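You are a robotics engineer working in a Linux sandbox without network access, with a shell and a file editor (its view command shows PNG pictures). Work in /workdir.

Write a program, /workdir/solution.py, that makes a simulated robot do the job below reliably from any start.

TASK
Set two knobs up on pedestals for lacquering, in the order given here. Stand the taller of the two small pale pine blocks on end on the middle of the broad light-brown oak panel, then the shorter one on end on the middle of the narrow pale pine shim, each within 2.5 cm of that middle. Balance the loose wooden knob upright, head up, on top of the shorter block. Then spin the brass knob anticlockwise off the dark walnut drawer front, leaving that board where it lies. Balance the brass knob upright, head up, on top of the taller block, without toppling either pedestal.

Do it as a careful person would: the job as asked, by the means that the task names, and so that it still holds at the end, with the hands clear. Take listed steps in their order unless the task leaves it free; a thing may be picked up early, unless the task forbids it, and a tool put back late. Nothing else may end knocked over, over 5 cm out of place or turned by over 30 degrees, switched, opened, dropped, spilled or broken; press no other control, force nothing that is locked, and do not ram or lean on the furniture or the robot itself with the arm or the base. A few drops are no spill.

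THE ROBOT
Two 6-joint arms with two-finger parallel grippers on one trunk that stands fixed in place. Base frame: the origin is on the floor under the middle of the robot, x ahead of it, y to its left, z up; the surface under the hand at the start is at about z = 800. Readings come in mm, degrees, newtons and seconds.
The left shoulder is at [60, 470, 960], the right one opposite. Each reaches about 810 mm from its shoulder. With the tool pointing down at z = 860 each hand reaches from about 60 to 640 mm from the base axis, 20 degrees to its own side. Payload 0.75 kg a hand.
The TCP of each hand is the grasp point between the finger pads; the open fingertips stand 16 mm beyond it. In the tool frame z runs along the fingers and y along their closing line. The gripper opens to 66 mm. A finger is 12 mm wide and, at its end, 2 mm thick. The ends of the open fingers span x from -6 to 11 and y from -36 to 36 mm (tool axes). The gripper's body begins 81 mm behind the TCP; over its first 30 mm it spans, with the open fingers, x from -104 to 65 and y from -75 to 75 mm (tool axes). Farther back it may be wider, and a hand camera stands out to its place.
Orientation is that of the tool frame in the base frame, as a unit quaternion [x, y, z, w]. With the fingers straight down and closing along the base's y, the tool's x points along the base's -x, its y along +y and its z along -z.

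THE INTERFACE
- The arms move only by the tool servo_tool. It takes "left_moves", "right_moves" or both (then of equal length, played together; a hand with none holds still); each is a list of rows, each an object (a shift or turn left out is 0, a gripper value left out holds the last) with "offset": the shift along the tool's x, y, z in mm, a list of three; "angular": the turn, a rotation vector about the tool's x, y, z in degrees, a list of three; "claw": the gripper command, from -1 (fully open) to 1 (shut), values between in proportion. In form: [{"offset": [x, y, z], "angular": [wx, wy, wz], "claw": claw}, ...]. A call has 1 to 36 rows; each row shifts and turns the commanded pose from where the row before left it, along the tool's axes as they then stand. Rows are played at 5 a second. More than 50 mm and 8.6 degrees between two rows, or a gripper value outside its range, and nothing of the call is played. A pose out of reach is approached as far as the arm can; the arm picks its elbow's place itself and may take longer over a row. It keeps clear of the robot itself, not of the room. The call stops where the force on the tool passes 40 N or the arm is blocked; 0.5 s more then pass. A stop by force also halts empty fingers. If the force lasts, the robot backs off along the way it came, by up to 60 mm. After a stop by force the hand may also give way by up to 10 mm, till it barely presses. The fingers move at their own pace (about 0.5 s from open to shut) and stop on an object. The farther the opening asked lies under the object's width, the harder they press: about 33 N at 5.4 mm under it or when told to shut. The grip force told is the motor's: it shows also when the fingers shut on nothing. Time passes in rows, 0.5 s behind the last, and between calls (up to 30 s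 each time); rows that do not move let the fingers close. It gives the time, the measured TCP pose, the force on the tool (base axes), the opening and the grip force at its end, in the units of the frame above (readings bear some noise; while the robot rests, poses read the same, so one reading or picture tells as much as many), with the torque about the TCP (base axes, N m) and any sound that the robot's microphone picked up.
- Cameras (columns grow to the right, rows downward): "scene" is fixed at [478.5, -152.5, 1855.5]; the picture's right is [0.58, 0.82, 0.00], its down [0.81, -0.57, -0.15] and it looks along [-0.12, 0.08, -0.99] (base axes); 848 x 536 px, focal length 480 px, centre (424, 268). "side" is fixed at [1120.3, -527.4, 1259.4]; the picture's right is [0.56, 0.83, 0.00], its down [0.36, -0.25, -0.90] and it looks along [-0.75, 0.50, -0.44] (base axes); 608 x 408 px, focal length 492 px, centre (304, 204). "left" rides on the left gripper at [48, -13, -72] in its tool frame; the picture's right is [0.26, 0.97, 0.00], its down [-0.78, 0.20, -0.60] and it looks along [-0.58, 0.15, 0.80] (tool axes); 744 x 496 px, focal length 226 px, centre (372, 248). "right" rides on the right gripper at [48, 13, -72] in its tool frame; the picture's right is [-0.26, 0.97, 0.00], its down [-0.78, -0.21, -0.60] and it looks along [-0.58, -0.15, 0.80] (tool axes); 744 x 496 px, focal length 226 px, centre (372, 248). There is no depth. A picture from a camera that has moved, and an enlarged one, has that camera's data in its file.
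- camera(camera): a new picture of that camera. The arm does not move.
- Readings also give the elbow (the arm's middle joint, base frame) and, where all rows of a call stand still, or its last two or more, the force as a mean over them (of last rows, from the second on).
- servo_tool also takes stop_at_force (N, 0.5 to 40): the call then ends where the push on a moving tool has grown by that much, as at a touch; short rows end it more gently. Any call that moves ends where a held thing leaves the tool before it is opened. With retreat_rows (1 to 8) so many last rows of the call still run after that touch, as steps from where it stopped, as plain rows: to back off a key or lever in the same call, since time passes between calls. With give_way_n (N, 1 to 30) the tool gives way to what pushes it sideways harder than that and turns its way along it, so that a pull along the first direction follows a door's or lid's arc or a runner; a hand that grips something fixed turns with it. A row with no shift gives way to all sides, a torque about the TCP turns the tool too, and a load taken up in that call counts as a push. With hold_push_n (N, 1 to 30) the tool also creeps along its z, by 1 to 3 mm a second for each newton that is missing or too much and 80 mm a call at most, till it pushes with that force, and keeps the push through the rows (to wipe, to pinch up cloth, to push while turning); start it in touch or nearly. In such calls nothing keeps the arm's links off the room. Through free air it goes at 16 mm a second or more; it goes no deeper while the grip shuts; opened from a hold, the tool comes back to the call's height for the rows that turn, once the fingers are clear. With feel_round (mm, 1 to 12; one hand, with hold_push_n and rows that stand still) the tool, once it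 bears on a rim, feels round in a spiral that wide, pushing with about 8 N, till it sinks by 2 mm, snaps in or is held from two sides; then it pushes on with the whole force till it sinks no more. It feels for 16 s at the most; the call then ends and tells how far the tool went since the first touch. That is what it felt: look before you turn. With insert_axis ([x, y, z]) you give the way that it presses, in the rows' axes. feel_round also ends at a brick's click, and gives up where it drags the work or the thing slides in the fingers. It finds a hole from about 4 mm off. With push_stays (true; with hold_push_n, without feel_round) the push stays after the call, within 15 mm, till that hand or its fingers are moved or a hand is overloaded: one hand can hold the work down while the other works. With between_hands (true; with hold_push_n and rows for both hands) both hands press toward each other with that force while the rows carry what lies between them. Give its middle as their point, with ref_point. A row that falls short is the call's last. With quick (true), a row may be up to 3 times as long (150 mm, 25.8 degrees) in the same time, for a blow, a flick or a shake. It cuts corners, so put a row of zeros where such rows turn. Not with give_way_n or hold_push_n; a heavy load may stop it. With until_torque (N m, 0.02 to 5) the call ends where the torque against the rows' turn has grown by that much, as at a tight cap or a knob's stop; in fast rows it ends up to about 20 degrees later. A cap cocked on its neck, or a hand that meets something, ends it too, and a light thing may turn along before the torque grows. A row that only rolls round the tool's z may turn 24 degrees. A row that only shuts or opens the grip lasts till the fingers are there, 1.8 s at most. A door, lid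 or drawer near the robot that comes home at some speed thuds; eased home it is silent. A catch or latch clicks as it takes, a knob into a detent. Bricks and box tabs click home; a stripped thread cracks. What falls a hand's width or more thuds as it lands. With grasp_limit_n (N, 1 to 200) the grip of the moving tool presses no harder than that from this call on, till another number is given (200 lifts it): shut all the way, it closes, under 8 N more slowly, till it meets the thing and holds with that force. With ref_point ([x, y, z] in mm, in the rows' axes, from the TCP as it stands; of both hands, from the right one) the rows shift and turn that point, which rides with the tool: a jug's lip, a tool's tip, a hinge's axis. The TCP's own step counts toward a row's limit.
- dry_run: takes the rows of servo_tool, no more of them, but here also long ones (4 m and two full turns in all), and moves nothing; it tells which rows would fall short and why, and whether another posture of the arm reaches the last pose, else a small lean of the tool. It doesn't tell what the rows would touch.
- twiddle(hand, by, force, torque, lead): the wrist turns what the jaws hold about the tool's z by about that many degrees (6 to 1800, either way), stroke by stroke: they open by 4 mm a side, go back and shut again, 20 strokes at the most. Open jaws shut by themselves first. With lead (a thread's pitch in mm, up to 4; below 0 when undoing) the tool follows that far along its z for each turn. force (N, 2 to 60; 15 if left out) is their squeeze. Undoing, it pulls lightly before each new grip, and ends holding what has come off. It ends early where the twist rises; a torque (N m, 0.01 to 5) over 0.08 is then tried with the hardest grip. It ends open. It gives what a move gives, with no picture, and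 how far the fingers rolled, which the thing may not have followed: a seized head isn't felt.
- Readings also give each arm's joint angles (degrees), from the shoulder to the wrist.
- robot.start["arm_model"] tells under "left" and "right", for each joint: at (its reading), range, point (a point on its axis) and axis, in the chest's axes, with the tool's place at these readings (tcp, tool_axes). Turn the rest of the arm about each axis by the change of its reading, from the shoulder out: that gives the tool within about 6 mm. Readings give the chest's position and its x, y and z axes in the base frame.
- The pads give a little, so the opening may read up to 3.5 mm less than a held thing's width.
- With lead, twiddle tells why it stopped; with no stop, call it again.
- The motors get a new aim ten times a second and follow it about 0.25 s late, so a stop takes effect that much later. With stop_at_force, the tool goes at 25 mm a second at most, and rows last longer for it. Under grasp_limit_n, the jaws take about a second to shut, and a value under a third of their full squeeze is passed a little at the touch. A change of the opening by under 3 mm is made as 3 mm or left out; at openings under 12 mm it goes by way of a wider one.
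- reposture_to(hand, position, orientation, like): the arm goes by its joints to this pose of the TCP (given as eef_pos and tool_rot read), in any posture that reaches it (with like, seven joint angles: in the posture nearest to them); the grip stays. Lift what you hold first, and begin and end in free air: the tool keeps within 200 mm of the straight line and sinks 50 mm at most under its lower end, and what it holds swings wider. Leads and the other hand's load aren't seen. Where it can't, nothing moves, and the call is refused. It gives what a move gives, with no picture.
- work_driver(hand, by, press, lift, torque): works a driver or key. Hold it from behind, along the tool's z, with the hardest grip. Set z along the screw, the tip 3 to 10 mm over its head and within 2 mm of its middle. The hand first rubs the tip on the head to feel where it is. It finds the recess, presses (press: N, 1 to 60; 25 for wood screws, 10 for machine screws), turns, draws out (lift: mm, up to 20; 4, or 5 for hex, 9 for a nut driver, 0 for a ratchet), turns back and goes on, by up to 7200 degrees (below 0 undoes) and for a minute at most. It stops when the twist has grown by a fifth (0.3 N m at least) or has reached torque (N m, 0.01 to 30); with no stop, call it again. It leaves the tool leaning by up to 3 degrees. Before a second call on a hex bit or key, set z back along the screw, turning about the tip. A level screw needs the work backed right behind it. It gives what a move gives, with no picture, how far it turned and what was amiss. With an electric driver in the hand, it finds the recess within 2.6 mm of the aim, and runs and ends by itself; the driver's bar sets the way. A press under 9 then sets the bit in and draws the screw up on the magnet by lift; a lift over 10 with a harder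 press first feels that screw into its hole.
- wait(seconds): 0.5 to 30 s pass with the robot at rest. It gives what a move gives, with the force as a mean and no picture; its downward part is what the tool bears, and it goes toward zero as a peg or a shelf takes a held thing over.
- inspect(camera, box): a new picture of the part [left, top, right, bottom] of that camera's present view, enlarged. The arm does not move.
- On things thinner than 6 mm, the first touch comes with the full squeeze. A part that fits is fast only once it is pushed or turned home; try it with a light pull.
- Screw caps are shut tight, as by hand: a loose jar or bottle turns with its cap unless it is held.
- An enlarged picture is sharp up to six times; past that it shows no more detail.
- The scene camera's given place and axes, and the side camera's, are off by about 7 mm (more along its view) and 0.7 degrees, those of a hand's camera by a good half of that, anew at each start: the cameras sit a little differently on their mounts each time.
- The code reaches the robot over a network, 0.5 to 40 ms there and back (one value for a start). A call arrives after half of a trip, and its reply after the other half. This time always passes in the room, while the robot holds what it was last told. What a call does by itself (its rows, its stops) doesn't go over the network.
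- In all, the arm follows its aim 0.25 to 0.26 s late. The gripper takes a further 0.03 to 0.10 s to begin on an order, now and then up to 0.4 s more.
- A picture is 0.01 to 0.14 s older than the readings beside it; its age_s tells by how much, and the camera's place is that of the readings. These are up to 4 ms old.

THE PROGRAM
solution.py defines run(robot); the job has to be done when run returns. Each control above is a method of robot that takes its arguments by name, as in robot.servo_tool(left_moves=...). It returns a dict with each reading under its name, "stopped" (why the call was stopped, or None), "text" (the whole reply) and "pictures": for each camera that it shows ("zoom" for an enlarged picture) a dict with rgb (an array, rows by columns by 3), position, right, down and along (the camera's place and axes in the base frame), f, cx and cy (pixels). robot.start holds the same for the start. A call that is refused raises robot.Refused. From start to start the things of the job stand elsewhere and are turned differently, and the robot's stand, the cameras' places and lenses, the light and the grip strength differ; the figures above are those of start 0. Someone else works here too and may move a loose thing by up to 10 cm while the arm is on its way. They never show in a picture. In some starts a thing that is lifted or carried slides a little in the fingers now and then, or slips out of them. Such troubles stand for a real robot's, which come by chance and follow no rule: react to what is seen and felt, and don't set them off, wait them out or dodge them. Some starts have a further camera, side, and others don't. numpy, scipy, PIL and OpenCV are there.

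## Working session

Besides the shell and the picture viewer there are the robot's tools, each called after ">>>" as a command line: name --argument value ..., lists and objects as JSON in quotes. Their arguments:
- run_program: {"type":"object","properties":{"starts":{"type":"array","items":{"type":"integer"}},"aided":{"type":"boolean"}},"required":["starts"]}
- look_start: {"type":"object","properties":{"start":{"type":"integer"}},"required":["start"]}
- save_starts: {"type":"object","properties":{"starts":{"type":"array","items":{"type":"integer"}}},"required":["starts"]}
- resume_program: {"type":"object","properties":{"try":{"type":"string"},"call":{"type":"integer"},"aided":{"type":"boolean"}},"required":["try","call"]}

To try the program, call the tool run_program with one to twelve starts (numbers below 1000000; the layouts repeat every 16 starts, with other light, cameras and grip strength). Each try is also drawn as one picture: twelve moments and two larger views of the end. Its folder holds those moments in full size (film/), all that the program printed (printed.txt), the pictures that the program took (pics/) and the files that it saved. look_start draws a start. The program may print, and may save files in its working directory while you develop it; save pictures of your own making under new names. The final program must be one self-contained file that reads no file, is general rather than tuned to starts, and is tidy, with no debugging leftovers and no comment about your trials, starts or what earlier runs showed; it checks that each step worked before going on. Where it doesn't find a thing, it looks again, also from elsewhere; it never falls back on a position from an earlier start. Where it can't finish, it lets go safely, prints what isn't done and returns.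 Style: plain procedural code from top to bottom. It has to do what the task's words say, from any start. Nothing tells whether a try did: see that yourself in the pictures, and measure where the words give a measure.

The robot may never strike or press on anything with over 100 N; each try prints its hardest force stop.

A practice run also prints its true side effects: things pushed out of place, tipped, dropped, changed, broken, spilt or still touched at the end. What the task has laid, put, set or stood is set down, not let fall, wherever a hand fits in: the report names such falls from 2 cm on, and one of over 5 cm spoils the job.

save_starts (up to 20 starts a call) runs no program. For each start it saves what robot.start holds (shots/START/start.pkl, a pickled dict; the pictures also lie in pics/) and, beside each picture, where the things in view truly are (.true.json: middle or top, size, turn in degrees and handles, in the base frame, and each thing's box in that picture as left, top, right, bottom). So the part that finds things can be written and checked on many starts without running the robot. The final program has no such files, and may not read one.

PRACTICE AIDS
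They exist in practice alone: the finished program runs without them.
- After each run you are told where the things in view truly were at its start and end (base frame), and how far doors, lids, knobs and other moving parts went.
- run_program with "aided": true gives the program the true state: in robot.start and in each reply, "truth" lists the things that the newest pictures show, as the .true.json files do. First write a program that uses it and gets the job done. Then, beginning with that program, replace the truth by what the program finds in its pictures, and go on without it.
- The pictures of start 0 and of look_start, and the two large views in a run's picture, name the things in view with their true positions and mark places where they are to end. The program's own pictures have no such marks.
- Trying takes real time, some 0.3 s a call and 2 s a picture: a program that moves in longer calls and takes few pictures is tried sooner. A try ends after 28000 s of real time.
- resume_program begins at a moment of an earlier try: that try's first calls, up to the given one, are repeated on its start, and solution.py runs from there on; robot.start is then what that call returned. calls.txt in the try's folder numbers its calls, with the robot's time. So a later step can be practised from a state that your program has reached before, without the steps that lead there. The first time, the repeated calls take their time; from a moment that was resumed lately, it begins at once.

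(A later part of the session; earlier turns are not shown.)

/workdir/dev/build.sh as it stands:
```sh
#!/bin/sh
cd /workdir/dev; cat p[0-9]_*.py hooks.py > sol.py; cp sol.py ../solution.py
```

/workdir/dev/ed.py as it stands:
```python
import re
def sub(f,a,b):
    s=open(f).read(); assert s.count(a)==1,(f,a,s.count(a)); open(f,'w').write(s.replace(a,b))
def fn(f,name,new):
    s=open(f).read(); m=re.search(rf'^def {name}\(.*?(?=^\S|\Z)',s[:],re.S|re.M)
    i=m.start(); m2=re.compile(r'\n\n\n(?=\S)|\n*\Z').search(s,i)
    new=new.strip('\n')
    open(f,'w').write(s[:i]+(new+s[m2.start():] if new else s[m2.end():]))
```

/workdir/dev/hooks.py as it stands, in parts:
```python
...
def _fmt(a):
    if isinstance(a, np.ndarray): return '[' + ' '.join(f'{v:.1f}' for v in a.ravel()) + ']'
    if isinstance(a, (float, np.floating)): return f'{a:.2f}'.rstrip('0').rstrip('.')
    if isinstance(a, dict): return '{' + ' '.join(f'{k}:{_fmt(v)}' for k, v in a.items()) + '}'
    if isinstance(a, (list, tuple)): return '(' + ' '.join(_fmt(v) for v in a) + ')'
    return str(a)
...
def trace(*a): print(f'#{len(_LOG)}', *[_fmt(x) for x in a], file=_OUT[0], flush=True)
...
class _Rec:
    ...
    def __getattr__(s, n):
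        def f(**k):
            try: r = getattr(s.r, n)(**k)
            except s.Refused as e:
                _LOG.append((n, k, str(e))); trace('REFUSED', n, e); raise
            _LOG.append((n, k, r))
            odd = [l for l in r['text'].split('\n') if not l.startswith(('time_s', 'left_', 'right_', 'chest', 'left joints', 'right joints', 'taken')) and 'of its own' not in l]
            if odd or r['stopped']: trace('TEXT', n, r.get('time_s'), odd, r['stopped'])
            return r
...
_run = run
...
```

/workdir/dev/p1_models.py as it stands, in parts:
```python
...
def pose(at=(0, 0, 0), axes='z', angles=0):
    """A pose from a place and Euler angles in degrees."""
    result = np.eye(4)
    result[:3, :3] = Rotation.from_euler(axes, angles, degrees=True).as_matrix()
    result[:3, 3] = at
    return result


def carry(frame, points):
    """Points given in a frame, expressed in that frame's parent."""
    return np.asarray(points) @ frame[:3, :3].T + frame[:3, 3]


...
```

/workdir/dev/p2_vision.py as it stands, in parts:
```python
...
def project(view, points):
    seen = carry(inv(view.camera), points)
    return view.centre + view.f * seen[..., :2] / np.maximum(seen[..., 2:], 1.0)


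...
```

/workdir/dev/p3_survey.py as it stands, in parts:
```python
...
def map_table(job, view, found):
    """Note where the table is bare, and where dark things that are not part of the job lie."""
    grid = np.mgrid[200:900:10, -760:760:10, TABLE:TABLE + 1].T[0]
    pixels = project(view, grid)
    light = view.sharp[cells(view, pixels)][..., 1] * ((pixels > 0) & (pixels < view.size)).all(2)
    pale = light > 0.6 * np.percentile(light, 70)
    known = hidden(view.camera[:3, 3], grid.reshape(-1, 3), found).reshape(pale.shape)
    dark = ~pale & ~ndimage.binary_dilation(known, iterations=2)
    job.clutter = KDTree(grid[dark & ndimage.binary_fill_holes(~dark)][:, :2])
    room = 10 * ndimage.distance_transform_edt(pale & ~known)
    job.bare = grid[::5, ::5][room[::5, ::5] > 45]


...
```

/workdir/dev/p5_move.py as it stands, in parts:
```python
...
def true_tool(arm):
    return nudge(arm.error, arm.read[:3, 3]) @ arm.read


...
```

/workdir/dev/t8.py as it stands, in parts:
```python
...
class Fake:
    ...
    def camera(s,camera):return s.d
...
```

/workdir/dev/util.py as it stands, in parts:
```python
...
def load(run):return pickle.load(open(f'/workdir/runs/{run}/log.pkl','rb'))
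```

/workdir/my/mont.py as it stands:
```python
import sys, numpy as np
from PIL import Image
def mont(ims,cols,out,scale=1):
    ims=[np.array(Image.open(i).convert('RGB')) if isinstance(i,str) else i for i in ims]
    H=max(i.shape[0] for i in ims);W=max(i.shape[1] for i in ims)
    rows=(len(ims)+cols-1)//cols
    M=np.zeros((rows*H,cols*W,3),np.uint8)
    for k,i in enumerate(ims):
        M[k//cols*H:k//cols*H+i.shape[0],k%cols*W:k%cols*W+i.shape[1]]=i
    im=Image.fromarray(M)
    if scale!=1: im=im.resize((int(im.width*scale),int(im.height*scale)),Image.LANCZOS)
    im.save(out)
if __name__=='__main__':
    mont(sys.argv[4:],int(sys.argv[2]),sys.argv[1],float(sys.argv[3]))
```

View /workdir/my/m.png

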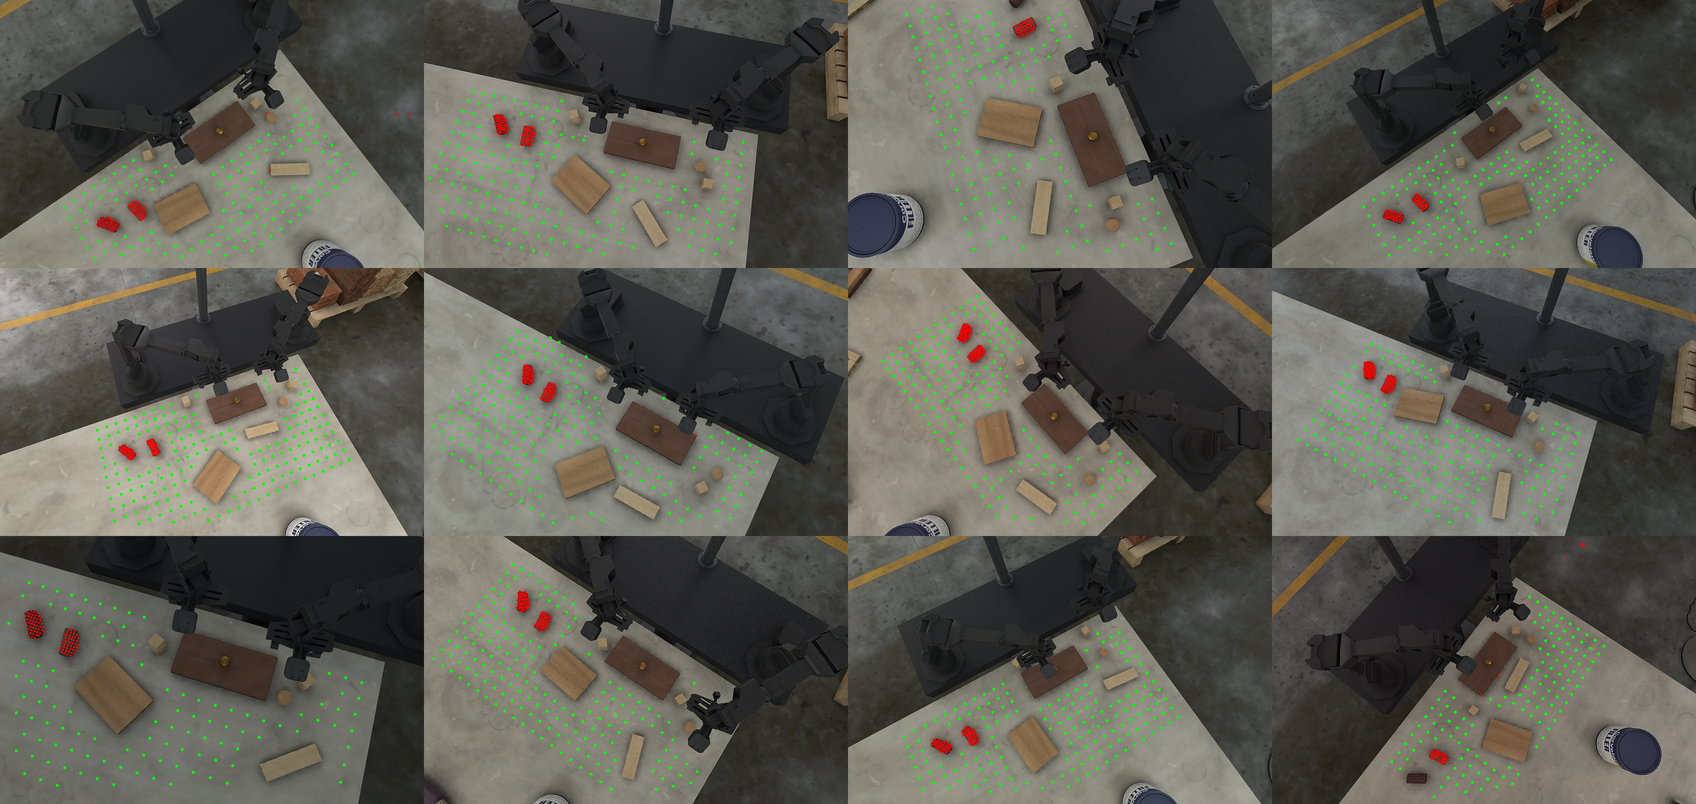

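```bash
cd /workdir/dev; python3 - <<'E'
from ed import *
sub('p3_survey.py',"dark = ~pale & ~ndimage.binary_dilation(known, iterations=2)","dark = ndimage.binary_opening(~pale & ~ndimage.binary_dilation(known, iterations=2))")
E
./build.sh; cat > brief.sh <<'E'
#!/bin/sh
for r in "$@"; do echo "== $r"; grep -E " (plan|place|SETBACK|TEXT|REFUSED|AT turned|AT pulled) |Error|line " /workdir/runs/$r/trace.txt | cut -c1-200; done
E
chmod +x brief.sh
```

```text
(no output)
```

>>> run_program --starts '[1,2,3,4]'

```text
start 1: the program ran to its end; ended at 285 s after 211 calls; force stops 1, the hardest at 40 N; side effects: stub tipped; picture: runs/007_start1/film.png
truly, at the start (base frame, mm): pine block middle [500.0, -341.0, 835.0], turned 1.0 degrees; oak panel middle [702.0, -358.0, 808.0], turned -162.0 degrees; pine block middle [435.0, 87.0, 825.0], turned -143.0 degrees; pine shim middle [567.0, -84.0, 807.0], turned 97.0 degrees; large oak knob middle [520.0, 100.0, 820.0], turned -59.0 degrees; walnut drawer front middle [420.0, -120.0, 810.0], turned -90.0 degrees; brass knob middle [420.0, -120.0, 836.0], turned -90.0 degrees; sanding sleeve middle [497.0, -600.0, 820.0], turned 10.0 degrees
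truly, at the end (base frame, mm): pine block middle [700.0, -358.0, 851.0], turned 145.0 degrees; oak panel middle [702.0, -358.0, 808.0], turned -162.0 degrees; pine block middle [566.0, -83.0, 839.0], turned -172.0 degrees; pine shim middle [567.0, -84.0, 807.0], turned 97.0 degrees; large oak knob middle [565.0, -83.0, 884.0], turned -102.0 degrees; walnut drawer front middle [421.0, -120.0, 810.0], turned -90.0 degrees; brass knob middle [701.0, -359.0, 902.0], turned -140.0 degrees; sanding sleeve middle [497.0, -600.0, 820.0], turned 10.0 degrees; sanding sleeve middle [474.0, -728.0, 820.0], turned 35.0 degrees
Setback: the tall block slipped out of the fingers
Setback: the right arm was stopped: stopped in row 3 (right hand): the force on the tool passed its limit at 40 N (the readings are from after the stop); the commanded pose is now the measured one
Both knobs stand on their pedestals.
real 558 cpu 56

start 2: the program ran to its end; ended at 226 s after 167 calls; force stops 0; side effects: none; picture: runs/007_start2/film.png
truly, at the start (base frame, mm): pine block middle [374.0, -308.0, 835.0], turned 158.0 degrees; oak panel middle [669.0, -125.0, 808.0], turned -114.0 degrees; pine block middle [347.0, 214.0, 825.0], turned -99.0 degrees; pine shim middle [690.0, 178.0, 807.0], turned -75.0 degrees; large oak knob middle [483.0, 273.0, 820.0], turned 144.0 degrees; walnut drawer front middle [420.0, -20.0, 810.0], turned -90.0 degrees; brass knob middle [420.0, -20.0, 836.0], turned -90.0 degrees
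truly, at the end (base frame, mm): pine block middle [669.0, -124.0, 851.0], turned -151.0 degrees; oak panel middle [669.0, -125.0, 808.0], turned -114.0 degrees; pine block middle [689.0, 180.0, 839.0], turned -24.0 degrees; pine shim middle [690.0, 178.0, 807.0], turned -75.0 degrees; large oak knob middle [690.0, 177.0, 884.0], turned 87.0 degrees; walnut drawer front middle [419.0, -22.0, 810.0], turned -90.0 degrees; brass knob middle [663.0, -124.0, 902.0], turned 30.0 degrees; sanding sleeve middle [474.0, -628.0, 820.0], turned 35.0 degrees; sanding sleeve middle [497.0, -500.0, 820.0], turned 10.0 degrees
Both knobs stand on their pedestals.
real 429 cpu 41

start 3: the program ran to its end; ended at 235 s after 167 calls; force stops 0; side effects: none; picture: runs/007_start3/film.png
truly, at the start (base frame, mm): pine block middle [323.0, -272.0, 835.0], turned -61.0 degrees; oak panel middle [583.0, -174.0, 808.0], turned 63.0 degrees; pine block middle [473.0, 311.0, 825.0], turned 90.0 degrees; pine shim middle [665.0, 124.0, 807.0], turned -135.0 degrees; large oak knob middle [412.0, 278.0, 820.0], turned -15.0 degrees; walnut drawer front middle [370.0, 30.0, 810.0], turned -90.0 degrees; brass knob middle [370.0, 30.0, 836.0], turned -90.0 degrees; sanding sleeve middle [447.0, -450.0, 820.0], turned 10.0 degrees
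truly, at the end (base frame, mm): pine block middle [584.0, -172.0, 851.0], turned -150.0 degrees; oak panel middle [583.0, -174.0, 808.0], turned 63.0 degrees; pine block middle [664.0, 124.0, 839.0], turned 165.0 degrees; pine shim middle [665.0, 124.0, 807.0], turned -135.0 degrees; large oak knob middle [665.0, 126.0, 884.0], turned 50.0 degrees; walnut drawer front middle [370.0, 32.0, 810.0], turned -90.0 degrees; brass knob middle [583.0, -172.0, 902.0], turned -80.0 degrees; sanding sleeve middle [424.0, -578.0, 820.0], turned 35.0 degrees; sanding sleeve middle [447.0, -450.0, 820.0], turned 10.0 degrees
Both knobs stand on their pedestals.
real 442 cpu 41

start 4: the program ran to its end; ended at 225 s after 171 calls; force stops 0; side effects: none; picture: runs/007_start4/film.png
truly, at the start (base frame, mm): pine block middle [441.0, -305.0, 835.0], turned 159.0 degrees; oak panel middle [607.0, -111.0, 808.0], turned 135.0 degrees; pine block middle [335.0, 235.0, 825.0], turned -165.0 degrees; pine shim middle [577.0, 240.0, 807.0], turned -26.0 degrees; large oak knob middle [409.0, 307.0, 820.0], turned 172.0 degrees; walnut drawer front middle [370.0, -20.0, 810.0], turned -90.0 degrees; brass knob middle [370.0, -20.0, 836.0], turned -90.0 degrees; sanding sleeve middle [447.0, -500.0, 820.0], turned 10.0 degrees
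truly, at the end (base frame, mm): pine block middle [609.0, -109.0, 851.0], turned 125.0 degrees; oak panel middle [607.0, -111.0, 808.0], turned 135.0 degrees; pine block middle [577.0, 241.0, 839.0], turned -112.0 degrees; pine shim middle [577.0, 240.0, 807.0], turned -26.0 degrees; large oak knob middle [578.0, 239.0, 884.0], turned 133.0 degrees; walnut drawer front middle [370.0, -20.0, 810.0], turned -90.0 degrees; brass knob middle [608.0, -110.0, 902.0], turned -9.0 degrees; sanding sleeve middle [424.0, -628.0, 820.0], turned 35.0 degrees; sanding sleeve middle [447.0, -500.0, 820.0], turned 10.0 degrees
Both knobs stand on their pedestals.
real 434 cpu 43
```

```bash
cd /workdir/dev; ./brief.sh 007_start1 007_start2 007_start3 007_start4; grep -v "joints\|board " ../runs/007_start1/trace.txt | awk -F'[# ]' '$2>=19 && $2<=75' | cut -c1-250
```

```text
== 007_start1
#11 plan tall block 0 1.17 right 35 [1.7 37.6 88.1 41.0 60.9 -111.7]
#21 place 0 0.01 panel [689.9 -360.4 880.7] [9.9 52.5 57.5 -0.2 35.0 0.1]
#23 TEXT servo_tool 31.6 (stopped in row 6 (right hand): the held thing left the tool; the commanded pose is now the measured one) stopped in row 6 (right hand): the held thing left the tool; the comm
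#23 SETBACK the tall block slipped out of the fingers
#32 plan tall block 0 3.64 right 30 [8.6 53.3 66.0 18.7 85.0 34.0]
#42 place 0 0.47 panel [688.2 -356.5 880.1] [23.7 59.6 57.2 -71.8 51.5 101.6]
#61 plan short block 0 1.42 right 40 [60.9 61.2 50.5 -27.9 34.0 42.5]
#73 place 0 0.06 shim [560.3 -85.2 857.7] [44.6 55.1 59.5 -38.6 38.2 62.3]
#95 plan wooden knob 0 7.1 right 45 [52.7 73.9 29.9 -9.8 31.8 13.5]
#109 place 0 0.09 short block [559.5 -86.3 896.0] [45.5 50.6 62.4 -45.4 38.0 67.4]
#111 TEXT servo_tool 140.5 (stops so far: 1, the hardest at 40 N stopped in row 3 (right hand): the force on the tool passed its limit at 40 N (the readings are from after the stop); the commanded pos
#111 SETBACK the right arm was stopped: stopped in row 3 (right hand): the force on the tool passed its limit at 40 N (the readings are from after the stop); the commanded pose is now the measured one
#112 TEXT servo_tool 148.3 (stops so far: 1, the hardest at 40 N) None
#113 TEXT servo_tool 149 (stops so far: 1, the hardest at 40 N) None
#117 place 0 0.09 short block [559.3 -86.6 896.0] [45.5 50.5 62.6 -45.4 37.9 67.4]
#118 TEXT servo_tool 158.8 (stops so far: 1, the hardest at 40 N) None
#120 TEXT servo_tool 160.9 (stops so far: 1, the hardest at 40 N) None
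#122 TEXT servo_tool 162.5 (stops so far: 1, the hardest at 40 N) None
#124 TEXT servo_tool 163.8 (stops so far: 1, the hardest at 40 N) None
#126 TEXT servo_tool 165.1 (stops so far: 1, the hardest at 40 N) None
#127 TEXT servo_tool 166.2 (stops so far: 1, the hardest at 40 N) None
#128 TEXT servo_tool 168.8 (stops so far: 1, the hardest at 40 N) None
#129 TEXT servo_tool 169.7 (stops so far: 1, the hardest at 40 N) None
#130 TEXT servo_tool 174.1 (stops so far: 1, the hardest at 40 N) None
#135 TEXT servo_tool 182.8 (stops so far: 1, the hardest at 40 N) None
#137 TEXT servo_tool 184.8 (stops so far: 1, the hardest at 40 N) None
#139 TEXT servo_tool 186.5 (stops so far: 1, the hardest at 40 N) None
#141 TEXT servo_tool 188.2 (stops so far: 1, the hardest at 40 N) None
#143 TEXT servo_tool 190.2 (stops so far: 1, the hardest at 40 N) None
#144 TEXT servo_tool 194.6 (stops so far: 1, the hardest at 40 N) None
#145 AT turned [0.4 -0.1 3.7]
#146 TEXT servo_tool 196 (stops so far: 1, the hardest at 40 N) None
#147 TEXT servo_tool 199.1 (stops so far: 1, the hardest at 40 N) None
#149 TEXT servo_tool 200.6 (stops so far: 1, the hardest at 40 N) None
#151 TEXT servo_tool 201.9 (stops so far: 1, the hardest at 40 N) None
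#153 TEXT servo_tool 203.4 (stops so far: 1, the hardest at 40 N) None
#154 TEXT servo_tool 207.7 (stops so far: 1, the hardest at 40 N) None
#155 AT turned [0.7 -1.4 5.5]
#156 TEXT servo_tool 209.5 (stops so far: 1, the hardest at 40 N) None
#157 AT pulled 4.13 4.02
#158 TEXT servo_tool 211.3 (stops so far: 1, the hardest at 40 N) None
#158 place 1 1.02 drawer front [448.6 -157.7 848.6] [38.8 47.3 66.1 0.1 67.1 -0.1]
#159 TEXT servo_tool 212.3 (stops so far: 1, the hardest at 40 N) None
#160 TEXT servo_tool 218.7 (stops so far: 1, the hardest at 40 N) None
#162 TEXT servo_tool 221.1 (stops so far: 1, the hardest at 40 N) None
#164 TEXT servo_tool 222.9 (stops so far: 1, the hardest at 40 N) None
#166 TEXT servo_tool 224.5 (stops so far: 1, the hardest at 40 N) None
#168 TEXT servo_tool 226 (stops so far: 1, the hardest at 40 N) None
#169 TEXT servo_tool 227.2 (stops so far: 1, the hardest at 40 N) None
#170 TEXT servo_tool 229.7 (stops so far: 1, the hardest at 40 N) None
#171 TEXT servo_tool 233.5 (stops so far: 1, the hardest at 40 N) None
#176 plan brass knob 0 3.41 right 45 [24.5 39.5 94.2 66.6 41.7 -110.3]
#177 TEXT servo_tool 244.9 (stops so far: 1, the hardest at 40 N) None
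#179 TEXT servo_tool 246.6 (stops so far: 1, the hardest at 40 N) None
#181 TEXT servo_tool 248.3 (stops so far: 1, the hardest at 40 N) None
#183 TEXT servo_tool 250 (stops so far: 1, the hardest at 40 N) None
#185 TEXT servo_tool 251.6 (stops so far: 1, the hardest at 40 N) None
#187 TEXT servo_tool 252.9 (stops so far: 1, the hardest at 40 N) None
#189 TEXT servo_tool 254.2 (stops so far: 1, the hardest at 40 N) None
#191 TEXT servo_tool 255.6 (stops so far: 1, the hardest at 40 N) None
#192 TEXT servo_tool 257.2 (stops so far: 1, the hardest at 40 N) None
#193 TEXT servo_tool 259 (stops so far: 1, the hardest at 40 N) None
#193 place 0 0.07 tall block [692.0 -364.1 916.7] [17.4 51.2 57.2 -42.1 41.3 62.3]
#194 TEXT servo_tool 264.5 (stops so far: 1, the hardest at 40 N) None
#196 TEXT servo_tool 267 (stops so far: 1, the hardest at 40 N) None
#198 TEXT servo_tool 268.8 (stops so far: 1, the hardest at 40 N) None
#200 TEXT servo_tool 270.3 (stops so far: 1, the hardest at 40 N) None
#202 TEXT servo_tool 271.6 (stops so far: 1, the hardest at 40 N) None
#204 TEXT servo_tool 272.9 (stops so far: 1, the hardest at 40 N) None
#205 TEXT servo_tool 274 (stops so far: 1, the hardest at 40 N) None
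#206 TEXT servo_tool 276.6 (stops so far: 1, the hardest at 40 N) None
#207 TEXT servo_tool 280.3 (stops so far: 1, the hardest at 40 N) None
== 007_start2
#11 plan tall block 0 4.8 right 45 [48.1 21.1 122.3 -71.0 44.7 127.2]
#21 place 0 2.78 panel [680.3 -128.4 879.7] [28.8 64.2 39.9 0.1 30.6 -0.1]
#38 plan short block 0 4.64 left 45 [-19.4 31.3 110.9 -64.0 50.9 128.8]
#48 place 0 2.68 shim [701.6 178.4 857.4] [-24.4 65.1 42.4 -0.3 27.5 0.2]
#67 plan wooden knob 0 4.08 left 50 [-43.1 47.5 85.9 59.8 62.4 -125.0]
#79 place 0 1.7 short block [696.9 182.5 894.8] [-28.5 60.4 46.6 32.1 28.5 -41.3]
#109 AT turned [-0.8 -0.5 3.5]
#117 AT turned [0.0 -0.8 4.7]
#119 AT pulled 0.94 1.07
#121 AT pulled 11.07 9.94
#122 place 1 1.4 drawer front [428.2 -119.6 848.0] [44.0 49.3 62.5 -1.2 68.8 -29.0]
#139 plan brass knob 0 5.75 right 50 [61.1 47.4 82.2 -61.4 59.2 118.0]
#149 place 0 2.3 tall block [675.7 -121.1 914.4] [33.5 61.1 41.7 -28.2 31.5 37.3]
== 007_start3
#11 plan tall block 0 0.95 right 25 [22.9 20.1 112.4 31.0 54.7 -116.1]
#21 place 0 0 panel [578.1 -169.1 880.2] [30.2 49.2 60.0 -0.2 45.9 0.1]
#38 plan short block 0 4.22 left 45 [-1.5 39.0 96.3 -56.1 58.4 124.4]
#48 place 0 1.3 shim [657.2 131.6 856.7] [-33.3 62.2 48.0 27.4 29.6 -37.9]
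#67 plan wooden knob 0 3.61 left 45 [-7.1 34.1 109.0 -62.6 52.4 131.0]
#77 place 0 1.29 short block [659.2 133.4 896.7] [-29.4 57.8 48.5 0.2 29.0 -0.1]
#107 AT turned [0.2 0.1 3.7]
#117 AT turned [0.1 -0.3 4.9]
#119 AT pulled 2.77 3.1
#120 place 1 3.52 drawer front [333.3 35.2 846.3] [-57.8 50.0 61.7 -0.1 68.2 -14.9]
#138 plan brass knob 0 2.58 right 30 [56.1 47.9 70.9 26.7 38.8 -52.0]
#150 place 0 0 tall block [583.9 -164.4 912.8] [30.3 46.0 60.8 -0.3 43.3 0.2]
== 007_start4
#11 plan tall block 0 1.42 right 35 [11.7 24.4 110.4 53.1 36.7 -98.0]
#21 place 0 0.46 panel [603.4 -103.3 880.4] [33.9 56.0 50.9 0.4 37.9 -0.2]
#40 plan short block 0 0.15 left 15 [-33.0 19.5 115.3 -17.7 35.2 56.1]
#50 place 0 0 shim [581.5 250.2 857.7] [-22.8 49.7 61.2 -0.2 53.8 0.1]
#67 plan wooden knob 0 0.67 left 15 [-28.2 25.3 109.4 17.8 35.6 -57.0]
#77 place 0 0.17 short block [581.2 250.2 897.0] [-22.8 47.2 57.9 -0.0 60.0 -0.1]
#108 AT turned [0.1 -0.5 3.7]
#120 AT turned [0.3 -0.4 4.9]
#122 AT pulled 1.47 1.55
#124 AT pulled 2.62 1.37
#125 place 1 2.22 drawer front [369.2 -74.6 846.2] [52.3 47.7 65.8 -0.9 66.2 0.7]
#142 plan brass knob 0 3.3 right 40 [64.3 39.2 91.8 -57.1 39.9 99.4]
#154 place 0 0.26 tall block [604.7 -99.3 913.5] [34.2 52.4 52.9 0.1 35.1 0.1]
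#19 look tall block [-16.0 0.8 -5.0] [-2.3 -1.8 5.5] {drawe:0.9 panel:1 shim:0.93 tall :0.89 short:0.83 woode:0.92 brass:0.79}
#19 AT grasp [-0.6 -0.6 -1.1]
#20 closed 33.8
#21 move r 5 [489.5 -343.3 894.6] miss [-1.7 -1.1 -2.4] 0.52 F [-2.9 0.9 -9.5] g 33.8
#21 place 0 0.01 panel [689.9 -360.4 880.7] [9.9 52.5 57.5 -0.2 35.0 0.1]
#22 move r 1 [487.8 -344.4 902.2] miss [-0.7 0.1 -0.6] 0.2 F [-2.5 0.8 -9.7] g 33.8
#23 TEXT servo_tool 31.6 (stopped in row 6 (right hand): the held thing left the tool; the commanded pose is now the measured one) stopped in row 6 (right hand): the held thing left the tool; the commanded pose is now the measured one
#23 SETBACK the tall block slipped out of the fingers
#25 move r 1 [529.6 -348.1 918.0] miss [-2.6 -0.3 -4.2] 0.54 F [-1.6 -0.6 -8.8] g 66.1
#26 move r 17 [300.0 -560.0 1030.0] miss [-1.1 -1.3 1.3] 0.68 F [12.7 -4.6 4.2] g 66.1
#32 pieces ((short 1 (428 85 800) 0) (short 1 (428 85 800) 0) (woode 1 (513 98 800) 0) (woode 1 (513 98 800) 0) (short 1 (428 85 800) 0) (short 1 (428 85 800) 0) (woode 1 (513 98 800) 0) (woode 1 (513 98 800) 0) (brass 1 (413 -121 820) 0) (tall  0.94
#32 WORLD {drawe:[412.5 -121.4 800.0 0.0] panel:[693.4 -360.4 800.0 0.0] shim:[559.7 -86.4 800.0 0.0] short:[428.4 85.3 800.0 0.0] woode:[513.4 97.9 800.0 0.0] brass:[412.7 -121.5 820.0 0.0] tall :[480.2 -345.1 817.5 90.0]}
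#32 plan tall block 0 3.64 right 30 [8.6 53.3 66.0 18.7 85.0 34.0]
#33 move r 11 [488.5 -350.1 879.4] miss [-2.9 4.3 -5.0] 1.19 F [-24.3 -3.5 -0.5] g 66.1
#34 look tall block [-9.2 -2.7 -3.0] [-1.2 -1.2 4.6] {drawe:1 panel:1 shim:1 tall :1}
#35 move r 4 [475.4 -342.5 854.8] miss [0.5 -0.2 -1.9] 0.31 F [24.0 2.7 -4.0] g 66.1
#36 look tall block [-9.2 -2.7 -3.3] [-1.1 -1.2 5.0] {drawe:1 panel:1 shim:1 tall :0.94}
#37 move r 3 [475.7 -342.3 836.5] miss [0.7 -0.1 0.1] 0.23 F [6.6 1.1 5.3] g 66.1
#38 look tall block [-9.1 -2.8 -3.3] [-1.1 -1.1 5.2] {drawe:1 panel:0.95 tall :0.94}
#38 AT grasp [7.2 -0.3 -11.8]
#39 move r 3 [476.1 -342.1 823.0] miss [0.4 0.2 0.2] 0.38 F [3.0 -0.1 5.0] g 66.1
#40 look tall block [-9.2 -2.9 -3.2] [-1.0 -1.1 5.3] {drawe:1 panel:0.78 tall :0.96}
#40 AT grasp [0.9 0.1 -0.2]
#41 closed 33.8
#42 move r 5 [475.8 -342.2 852.7] miss [-2.8 -0.8 -2.7] 0.76 F [-3.5 -0.1 -8.9] g 33.8
#42 place 0 0.47 panel [688.2 -356.5 880.1] [23.7 59.6 57.2 -71.8 51.5 101.6]
#43 move r 3 [473.0 -343.0 900.0] miss [0.1 0.2 0.0] 0.24 F [-3.8 -0.7 -9.2] g 33.8
#44 move r 19 [667.0 -341.5 925.0] miss [0.8 0.3 -1.0] 0.77 F [24.2 13.1 -4.0] g 33.8
#45 hold {tall block:0.95} [52.4 0.9 37.0] moved [0.1 0.8 -0.6] [-0.9 -0.6 0.1]
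#45 look panel [-6.6 8.0 6.6] [-5.3 0.6 3.1] {panel:1}
#46 move r 7 [689.1 -357.4 904.0] miss [1.4 1.3 1.7] 0.25 F [0.9 1.7 4.0] g 33.8
#47 hold {tall block:0.95} [52.5 1.0 36.9] moved [0.1 0.1 -0.1] [-0.1 0.2 -0.1]
#47 look panel [-6.3 7.6 6.2] [-5.3 0.6 3.4] {panel:0.97}
#47 AT foot 24 [1.5 0.7] 25.13 0.19
#48 move r 3 [689.0 -357.4 890.0] miss [0.1 1.9 -0.7] 0.48 F [6.7 2.8 4.0] g 33.8
#49 hold {tall block:0.91} [52.1 0.9 37.3] moved [-0.4 -0.1 0.4] [0.2 -0.5 0.1]
#49 look panel [-6.6 8.4 5.7] [-5.4 0.5 3.6] {panel:0.75}
#49 AT foot 10 [0.2 2.3] 9.28 0.69
#50 move r 2 [689.0 -357.3 878.9] miss [-1.7 0.4 0.9] 0.35 F [-22.2 -7.3 4.8] g 33.8
#51 hold {tall block:0.95} [52.3 0.7 37.0] moved [0.2 -0.2 -0.3] [0.4 1.1 0.2]
#51 look panel [-6.1 7.8 5.9] [-5.3 0.6 3.6] {panel:0.7}
#51 AT foot -1 [-1.8 -0.1] -0.01 1.41
#54 move r 8 [667.0 -343.9 922.3] miss [-0.8 0.1 -4.5] 0.4 F [23.1 9.3 -6.0] g 66.1
#55 move r 1 [666.3 -343.8 927.8] miss [-1.8 0.0 -4.4] 0.81 F [0.2 -0.4 -8.1] g 66.1
#56 move r 15 [300.0 -560.0 1030.0] miss [-2.2 -1.2 3.9] 0.92 F [11.5 -5.8 3.8] g 66.1
#61 pieces ((tall  1 (693 -360 816) 0) (tall  1 (693 -360 816) 0) (short 1 (430 85 800) 0) (short 1 (430 85 800) 0) (woode 1 (515 98 800) 0) (woode 1 (515 98 800) 0) (short 1 (430 85 800) 0) (short 1 (430 85 800) 0) (woode 1 (515 98 800) 0) (woode 1 
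#61 WORLD {drawe:[413.7 -121.2 800.0 0.0] panel:[694.7 -360.4 800.0 0.0] shim:[560.9 -86.3 800.0 0.0] tall :[692.9 -360.4 816.0 0.0] short:[429.5 85.5 800.0 0.0] woode:[514.6 98.1 800.0 0.0] brass:[413.8 -121.3 820.0 0.0]}
#61 plan short block 0 1.42 right 40 [60.9 61.2 50.5 -27.9 34.0 42.5]
#62 move r 22 [413.3 73.3 896.3] miss [-4.3 -1.3 -6.0] 0.69 F [-10.8 -19.5 2.6] g 66.1
#63 look short block [-8.6 3.7 -1.5] [-3.8 -3.9 4.4] {drawe:0.99 shim:1 short:1 woode:0.86}
#64 move r 4 [428.7 84.9 875.3] miss [-2.8 0.0 -3.2] 0.26 F [-14.3 -24.0 0.4] g 66.1
#65 look short block [-8.1 2.6 -2.1] [-3.7 -3.8 4.3] {drawe:1 shim:1 short:1 woode:0.73}
#66 move r 2 [428.7 84.9 857.3] miss [-0.7 -0.7 -0.9] 0.81 F [-13.4 -21.3 2.4] g 66.1
#67 look short block [-8.4 2.6 -2.2] [-3.6 -3.9 4.4] {drawe:0.99 shim:1 short:1 woode:0.63}
#67 AT grasp [-7.5 0.0 -10.4]
#68 move r 3 [428.7 84.9 843.3] miss [0.5 3.1 3.9] 0.95 F [-2.2 -3.1 3.3] g 66.1
#69 look short block [-8.4 2.7 -1.6] [-3.6 -4.0 4.3] {drawe:0.96 shim:0.97 short:0.99 woode:0.07}
#69 AT grasp [-4.2 2.3 -1.4]
#70 move r 1 [428.7 84.9 843.3] miss [-0.1 1.3 0.8] 0.32 F [2.5 6.5 4.1] g 66.1
#71 look short block [-8.6 2.5 -2.3] [-3.7 -3.9 4.3] {drawe:0.93 shim:1 short:0.99 woode:0.28}
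#71 AT grasp [-0.7 1.1 0.1]
#72 closed 34.2
#73 move r 5 [427.7 85.8 872.8] miss [0.4 -1.0 -5.5] 0.89 F [-1.3 -2.8 -9.4] g 34.2
#73 place 0 0.06 shim [560.3 -85.2 857.7] [44.6 55.1 59.5 -38.6 38.2 62.3]
#74 move r 2 [428.1 84.8 897.3] miss [-0.5 -0.8 -1.9] 0.23 F [-2.1 -4.1 -9.2] g 34.2
#75 move r 11 [541.2 -87.8 910.7] miss [0.0 1.8 2.8] 0.17 F [6.6 5.9 -6.0] g 34.2
```

View /workdir/runs/007_start1/film.png

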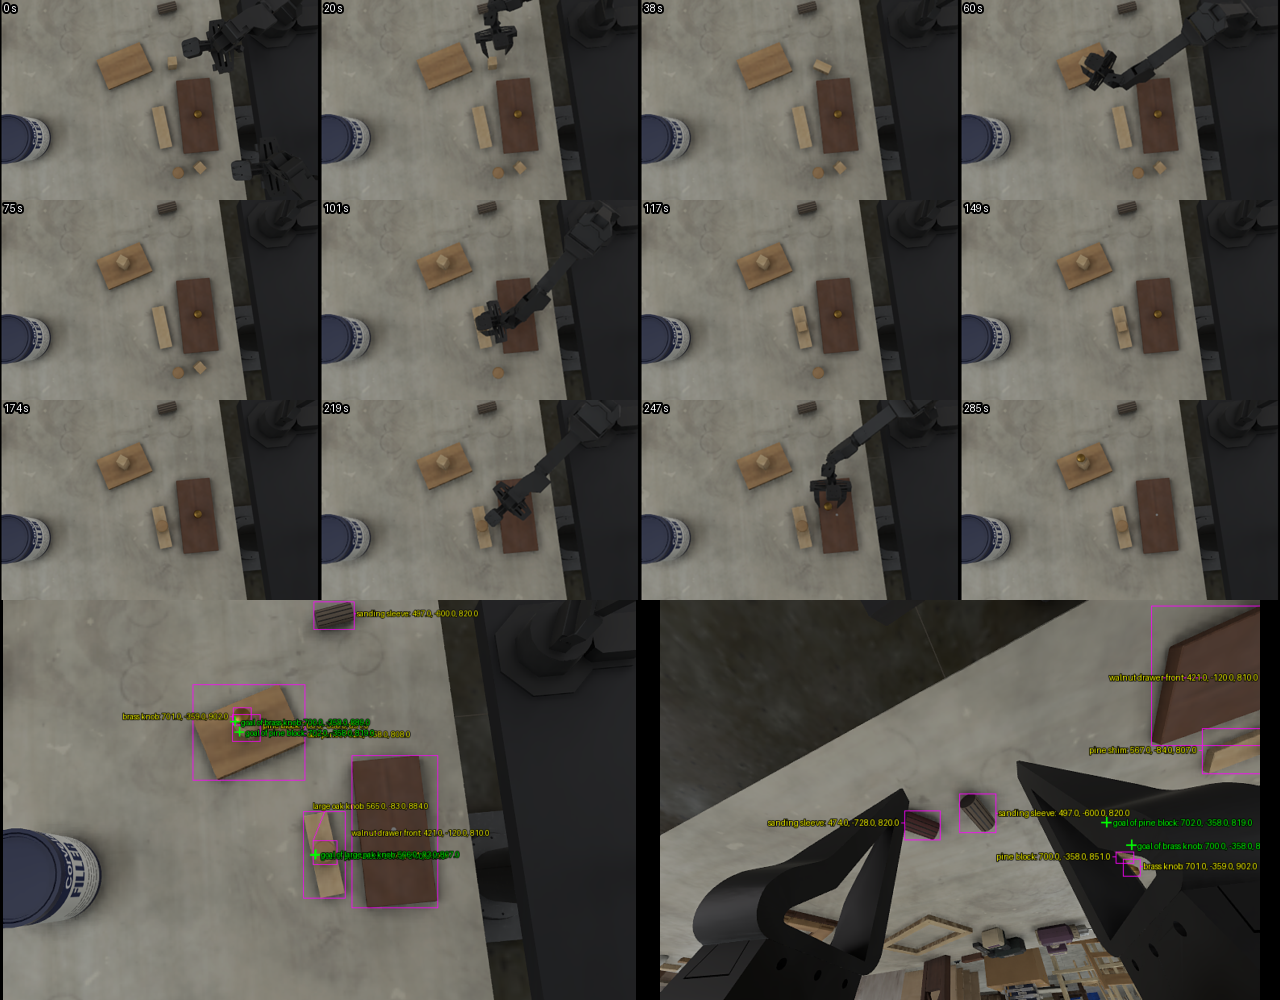

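```bash
cd /workdir/dev; sed -i "s/'taken'))/'taken', 'stops so far'))/" hooks.py; grep -v "joints\|board " ../runs/007_start1/trace.txt | awk -F'[# ]' '$2>=96 && $2<=112' | grep move | cut -c1-150; cat > ../solution.py <<'E'
def run(robot):
    r = robot.camera(camera='scene')
    for t in r['truth']:
        if 'block' in t['name']: print(t)
E
```

```text
#96 move r 23 [498.8 81.2 883.5] miss [-4.5 2.0 0.7] 0.57 F [-17.6 -25.1 0.0] g 66.1
#98 move r 4 [513.7 96.3 864.2] miss [-1.4 -1.0 -1.5] 0.53 F [-23.6 -28.9 0.7] g 66.1
#100 move r 3 [513.7 96.3 846.2] miss [0.0 -0.2 -1.9] 0.3 F [-21.7 -27.3 2.0] g 66.1
#102 move r 3 [513.7 96.3 832.2] miss [2.3 -0.3 3.3] 0.47 F [-0.1 0.0 4.2] g 66.1
#104 move r 1 [513.7 96.3 832.2] miss [-1.7 2.5 2.0] 0.47 F [14.6 18.8 0.3] g 66.1
#106 move r 1 [513.7 96.3 832.2] miss [0.5 -0.6 -0.2] 0.28 F [7.4 10.5 -3.3] g 66.1
#109 move r 5 [514.0 95.2 862.0] miss [-2.4 -0.8 -7.1] 0.88 F [-5.2 -4.2 -8.3] g 42.6
#110 move r 1 [511.6 94.4 864.9] miss [-0.6 -0.8 -3.8] 0.49 F [-3.5 -4.1 -8.8] g 42.6
```

>>> resume_program --try "007_start1" --call 56 --aided true

```text
start 1: the program ran to its end; ended at 75 s after 1 calls; force stops 0; side effects: stub tipped; picture: runs/008_start1/film.png
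truly, at the start (base frame, mm): pine block middle [500.0, -341.0, 835.0], turned 1.0 degrees; oak panel middle [702.0, -358.0, 808.0], turned -162.0 degrees; pine block middle [435.0, 87.0, 825.0], turned -143.0 degrees; pine shim middle [567.0, -84.0, 807.0], turned 97.0 degrees; large oak knob middle [520.0, 100.0, 820.0], turned -59.0 degrees; walnut drawer front middle [420.0, -120.0, 810.0], turned -90.0 degrees; brass knob middle [420.0, -120.0, 836.0], turned -90.0 degrees; sanding sleeve middle [497.0, -600.0, 820.0], turned 10.0 degrees
truly, at the end (base frame, mm): pine block middle [700.0, -358.0, 851.0], turned 145.0 degrees; oak panel middle [702.0, -358.0, 808.0], turned -162.0 degrees; pine block middle [435.0, 87.0, 825.0], turned -143.0 degrees; pine shim middle [567.0, -84.0, 807.0], turned 97.0 degrees; large oak knob middle [520.0, 100.0, 820.0], turned -59.0 degrees; walnut drawer front middle [420.0, -120.0, 810.0], turned -90.0 degrees; brass knob middle [420.0, -120.0, 836.0], turned -90.0 degrees; sanding sleeve middle [497.0, -600.0, 820.0], turned 10.0 degrees; sanding sleeve middle [474.0, -728.0, 820.0], turned 35.0 degrees
{'name': 'pine block', 'centre': [700.0, -358.0, 851.0], 'size': [35.0, 35.0, 70.0], 'yaw': 145.0, 'tilt': 180, 'foot_top_z': [816.0, 886.0]}
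{'name': 'pine block', 'centre': [435.0, 87.0, 825.0], 'size': [35.0, 35.0, 50.0], 'yaw': -143.0, 'tilt': 0, 'foot_top_z': [800.0, 850.0]}
```

```bash
cd /workdir/dev; ./build.sh; cat > t13.py <<'E'
from util import *
ims=[]
for run,idx in (('007_start1',(13,15,34,36,45,63)),('007_start2',(13,40)),('007_start3',(13,40)),('007_start4',(13,42))):
    st,log=load(run)
    for i in idx:
        n,k,r=log[i-1]
        if n!='camera': print(run,i,n); continue
        im=r['pictures'][k['camera']]['rgb'][100:340,250:490]
        ims.append(cv2.resize(np.clip((im.astype(float)-40)*1.7,0,255).astype(np.uint8),None,fx=1.7,fy=1.7,interpolation=cv2.INTER_CUBIC))
mont(ims,4,'/workdir/my/m.png',1)
E
python3 t13.py
```

```text
(no output)
```

View /workdir/my/m.png

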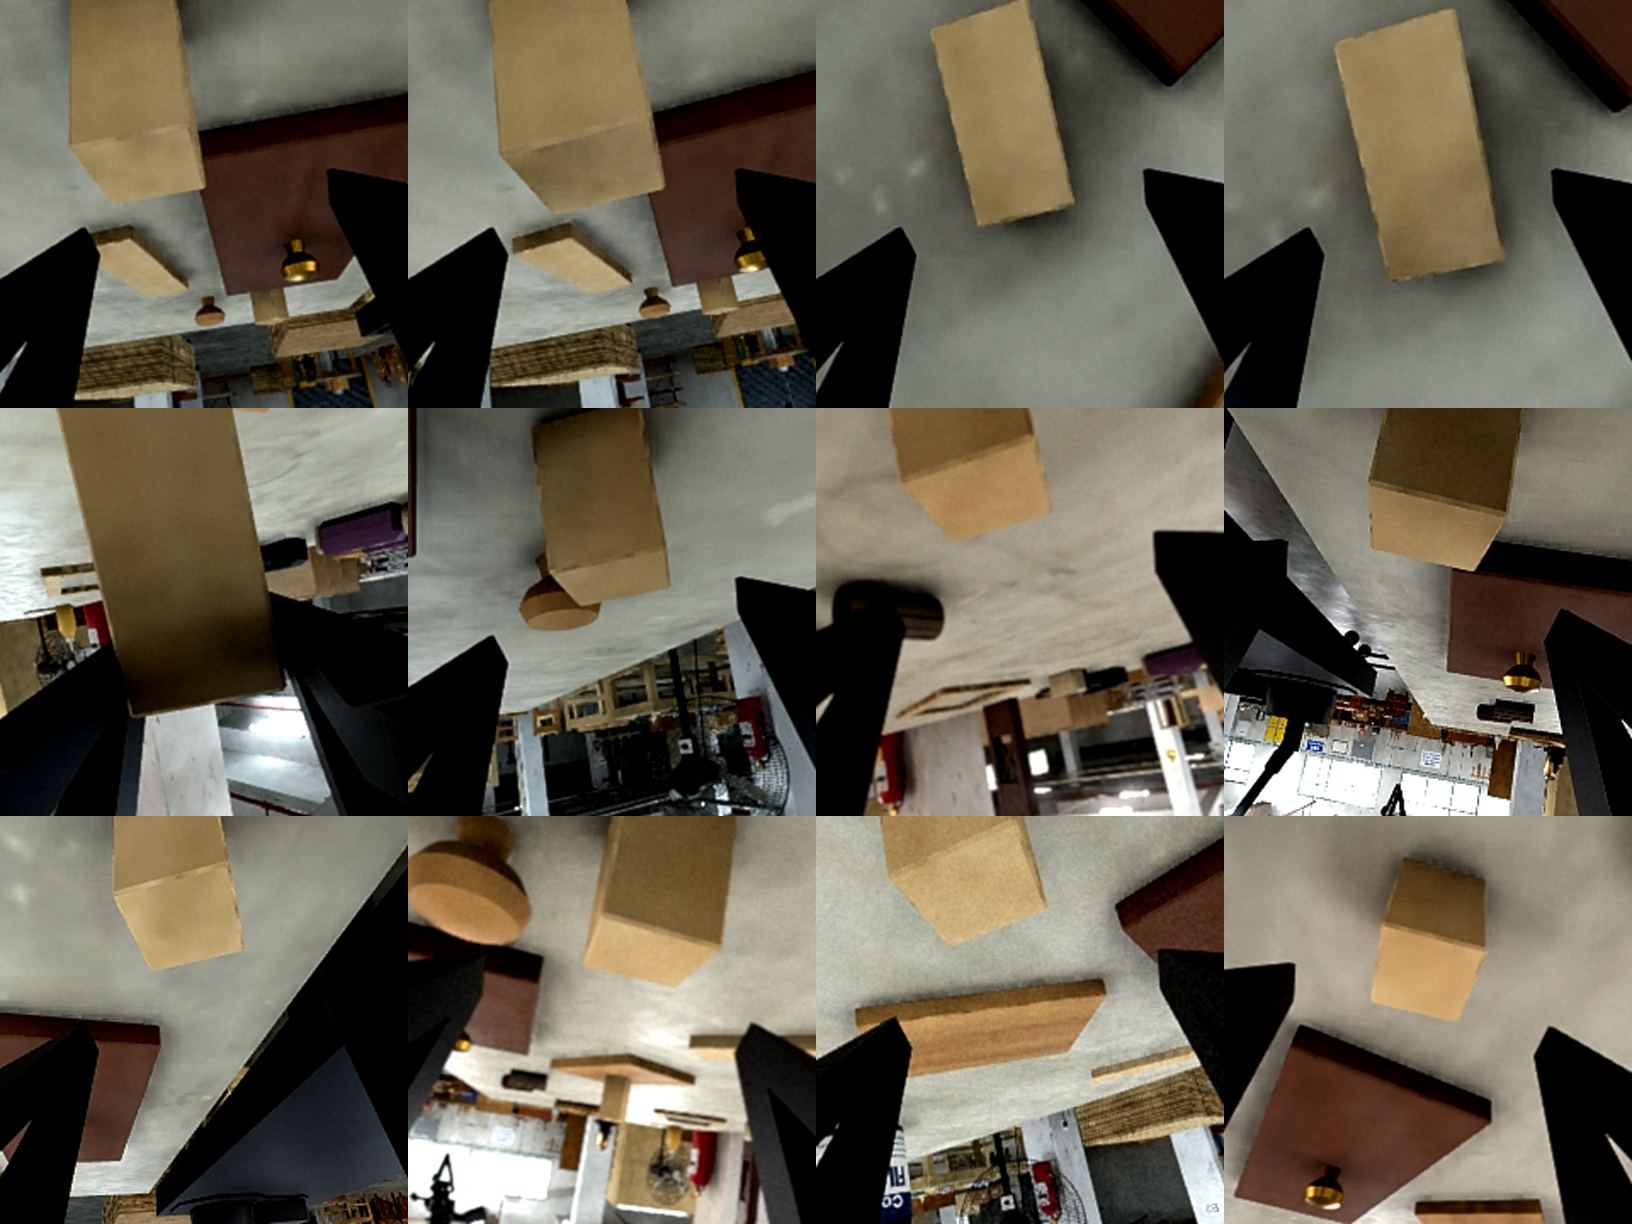

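```bash
cd /workdir/dev; cat >> util.py <<'E'
class Done(BaseException):pass
def replay(run,upto=10**9,wrap=None,mod=None,quiet=True):
    import importlib.util,types
    if mod is None:
        sp=importlib.util.spec_from_file_location('s'+run,f'/workdir/runs/{run}/solution.py');mod=importlib.util.module_from_spec(sp);sp.loader.exec_module(mod)
    st,log=load(run)
    class R:
        start=st;i=0
        class Refused(Exception):pass
        def __getattr__(s,n):
            def f(**k):
                if R.i>=min(upto,len(log)):raise Done
                m,_,r=log[R.i];R.i+=1
                if m!=n:print('diverged',R.i,m,n);raise Done
                return r
            return f
    mod.trace=(lambda *a:None) if quiet else (lambda *a:print(f'#{R.i}',*[sol._fmt(x) for x in a]))
    if wrap:wrap(mod,R)
    try:mod._run(R())
    except Done:pass
    return mod
E
cat > t14.py <<'E'
from util import *
rows=[]
for run in ('007_start1','007_start3','007_start4'):
  recs=[]
  def wrap(m,R):
    lk=m.look
    def look(job,arm,spread,target=None):
        v=lk(job,arm,spread,target)
        n='tall block'
        if target==n:recs.append((R.i,v,job.world[n]))
        elif arm.held==n:recs.append((R.i,v,m.true_tool(arm)@arm.hold))
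        return v
    m.look=look
  replay(run,10**9 if run!='007_start1' else 50,wrap)
  for i,v,F in recs:
    eye=carry(inv(F),v.camera[:3,3])
    u=np.linspace(-15.5,15.5,100)
    faces=[('top',np.array([(a,b,70) for b in u[::-1] for a in u]),(0,0,1))]+[(f's{k}',carry(pose(angles=90*k),np.array([(17.5,a,z) for z in np.linspace(68,2,200) for a in u])),pose(angles=90*k)[:3,0]) for k in range(4)]
    for nm,P,N in faces:
        d=eye-P.mean(0)
        if d@N/norm(d)<0.35:continue
        px=project(v,carry(F,P)).reshape(-1,100,2).astype(np.float32)
        g=np.log(cv2.remap(v.sharp,px,None,cv2.INTER_LINEAR).mean(2)+5)
        g=cv2.GaussianBlur(g,(0,0),3)
        yy,xx=np.mgrid[:g.shape[0],:100]/100.;A=np.c_[[xx.ravel()**a*yy.ravel()**b for a in range(3) for b in range(3-a)]].T
        g=g-(A@np.linalg.lstsq(A,g.ravel(),rcond=None)[0]).reshape(g.shape)
        im=np.zeros((215,104,3),np.uint8);im[15:15+g.shape[0],:100]=np.clip(128+g*4000,0,255)[...,None]
        cv2.putText(im,f'{run[-1]} {i} {nm}',(0,12),0,0.4,(255,255,0));rows.append(im)
mont(rows,15,'/workdir/my/m.png',1)
E
python3 t14.py
```

```text
Setback: the tall block slipped out of the fingers
diverged 89 servo_tool camera
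diverged 119 servo_tool camera
```

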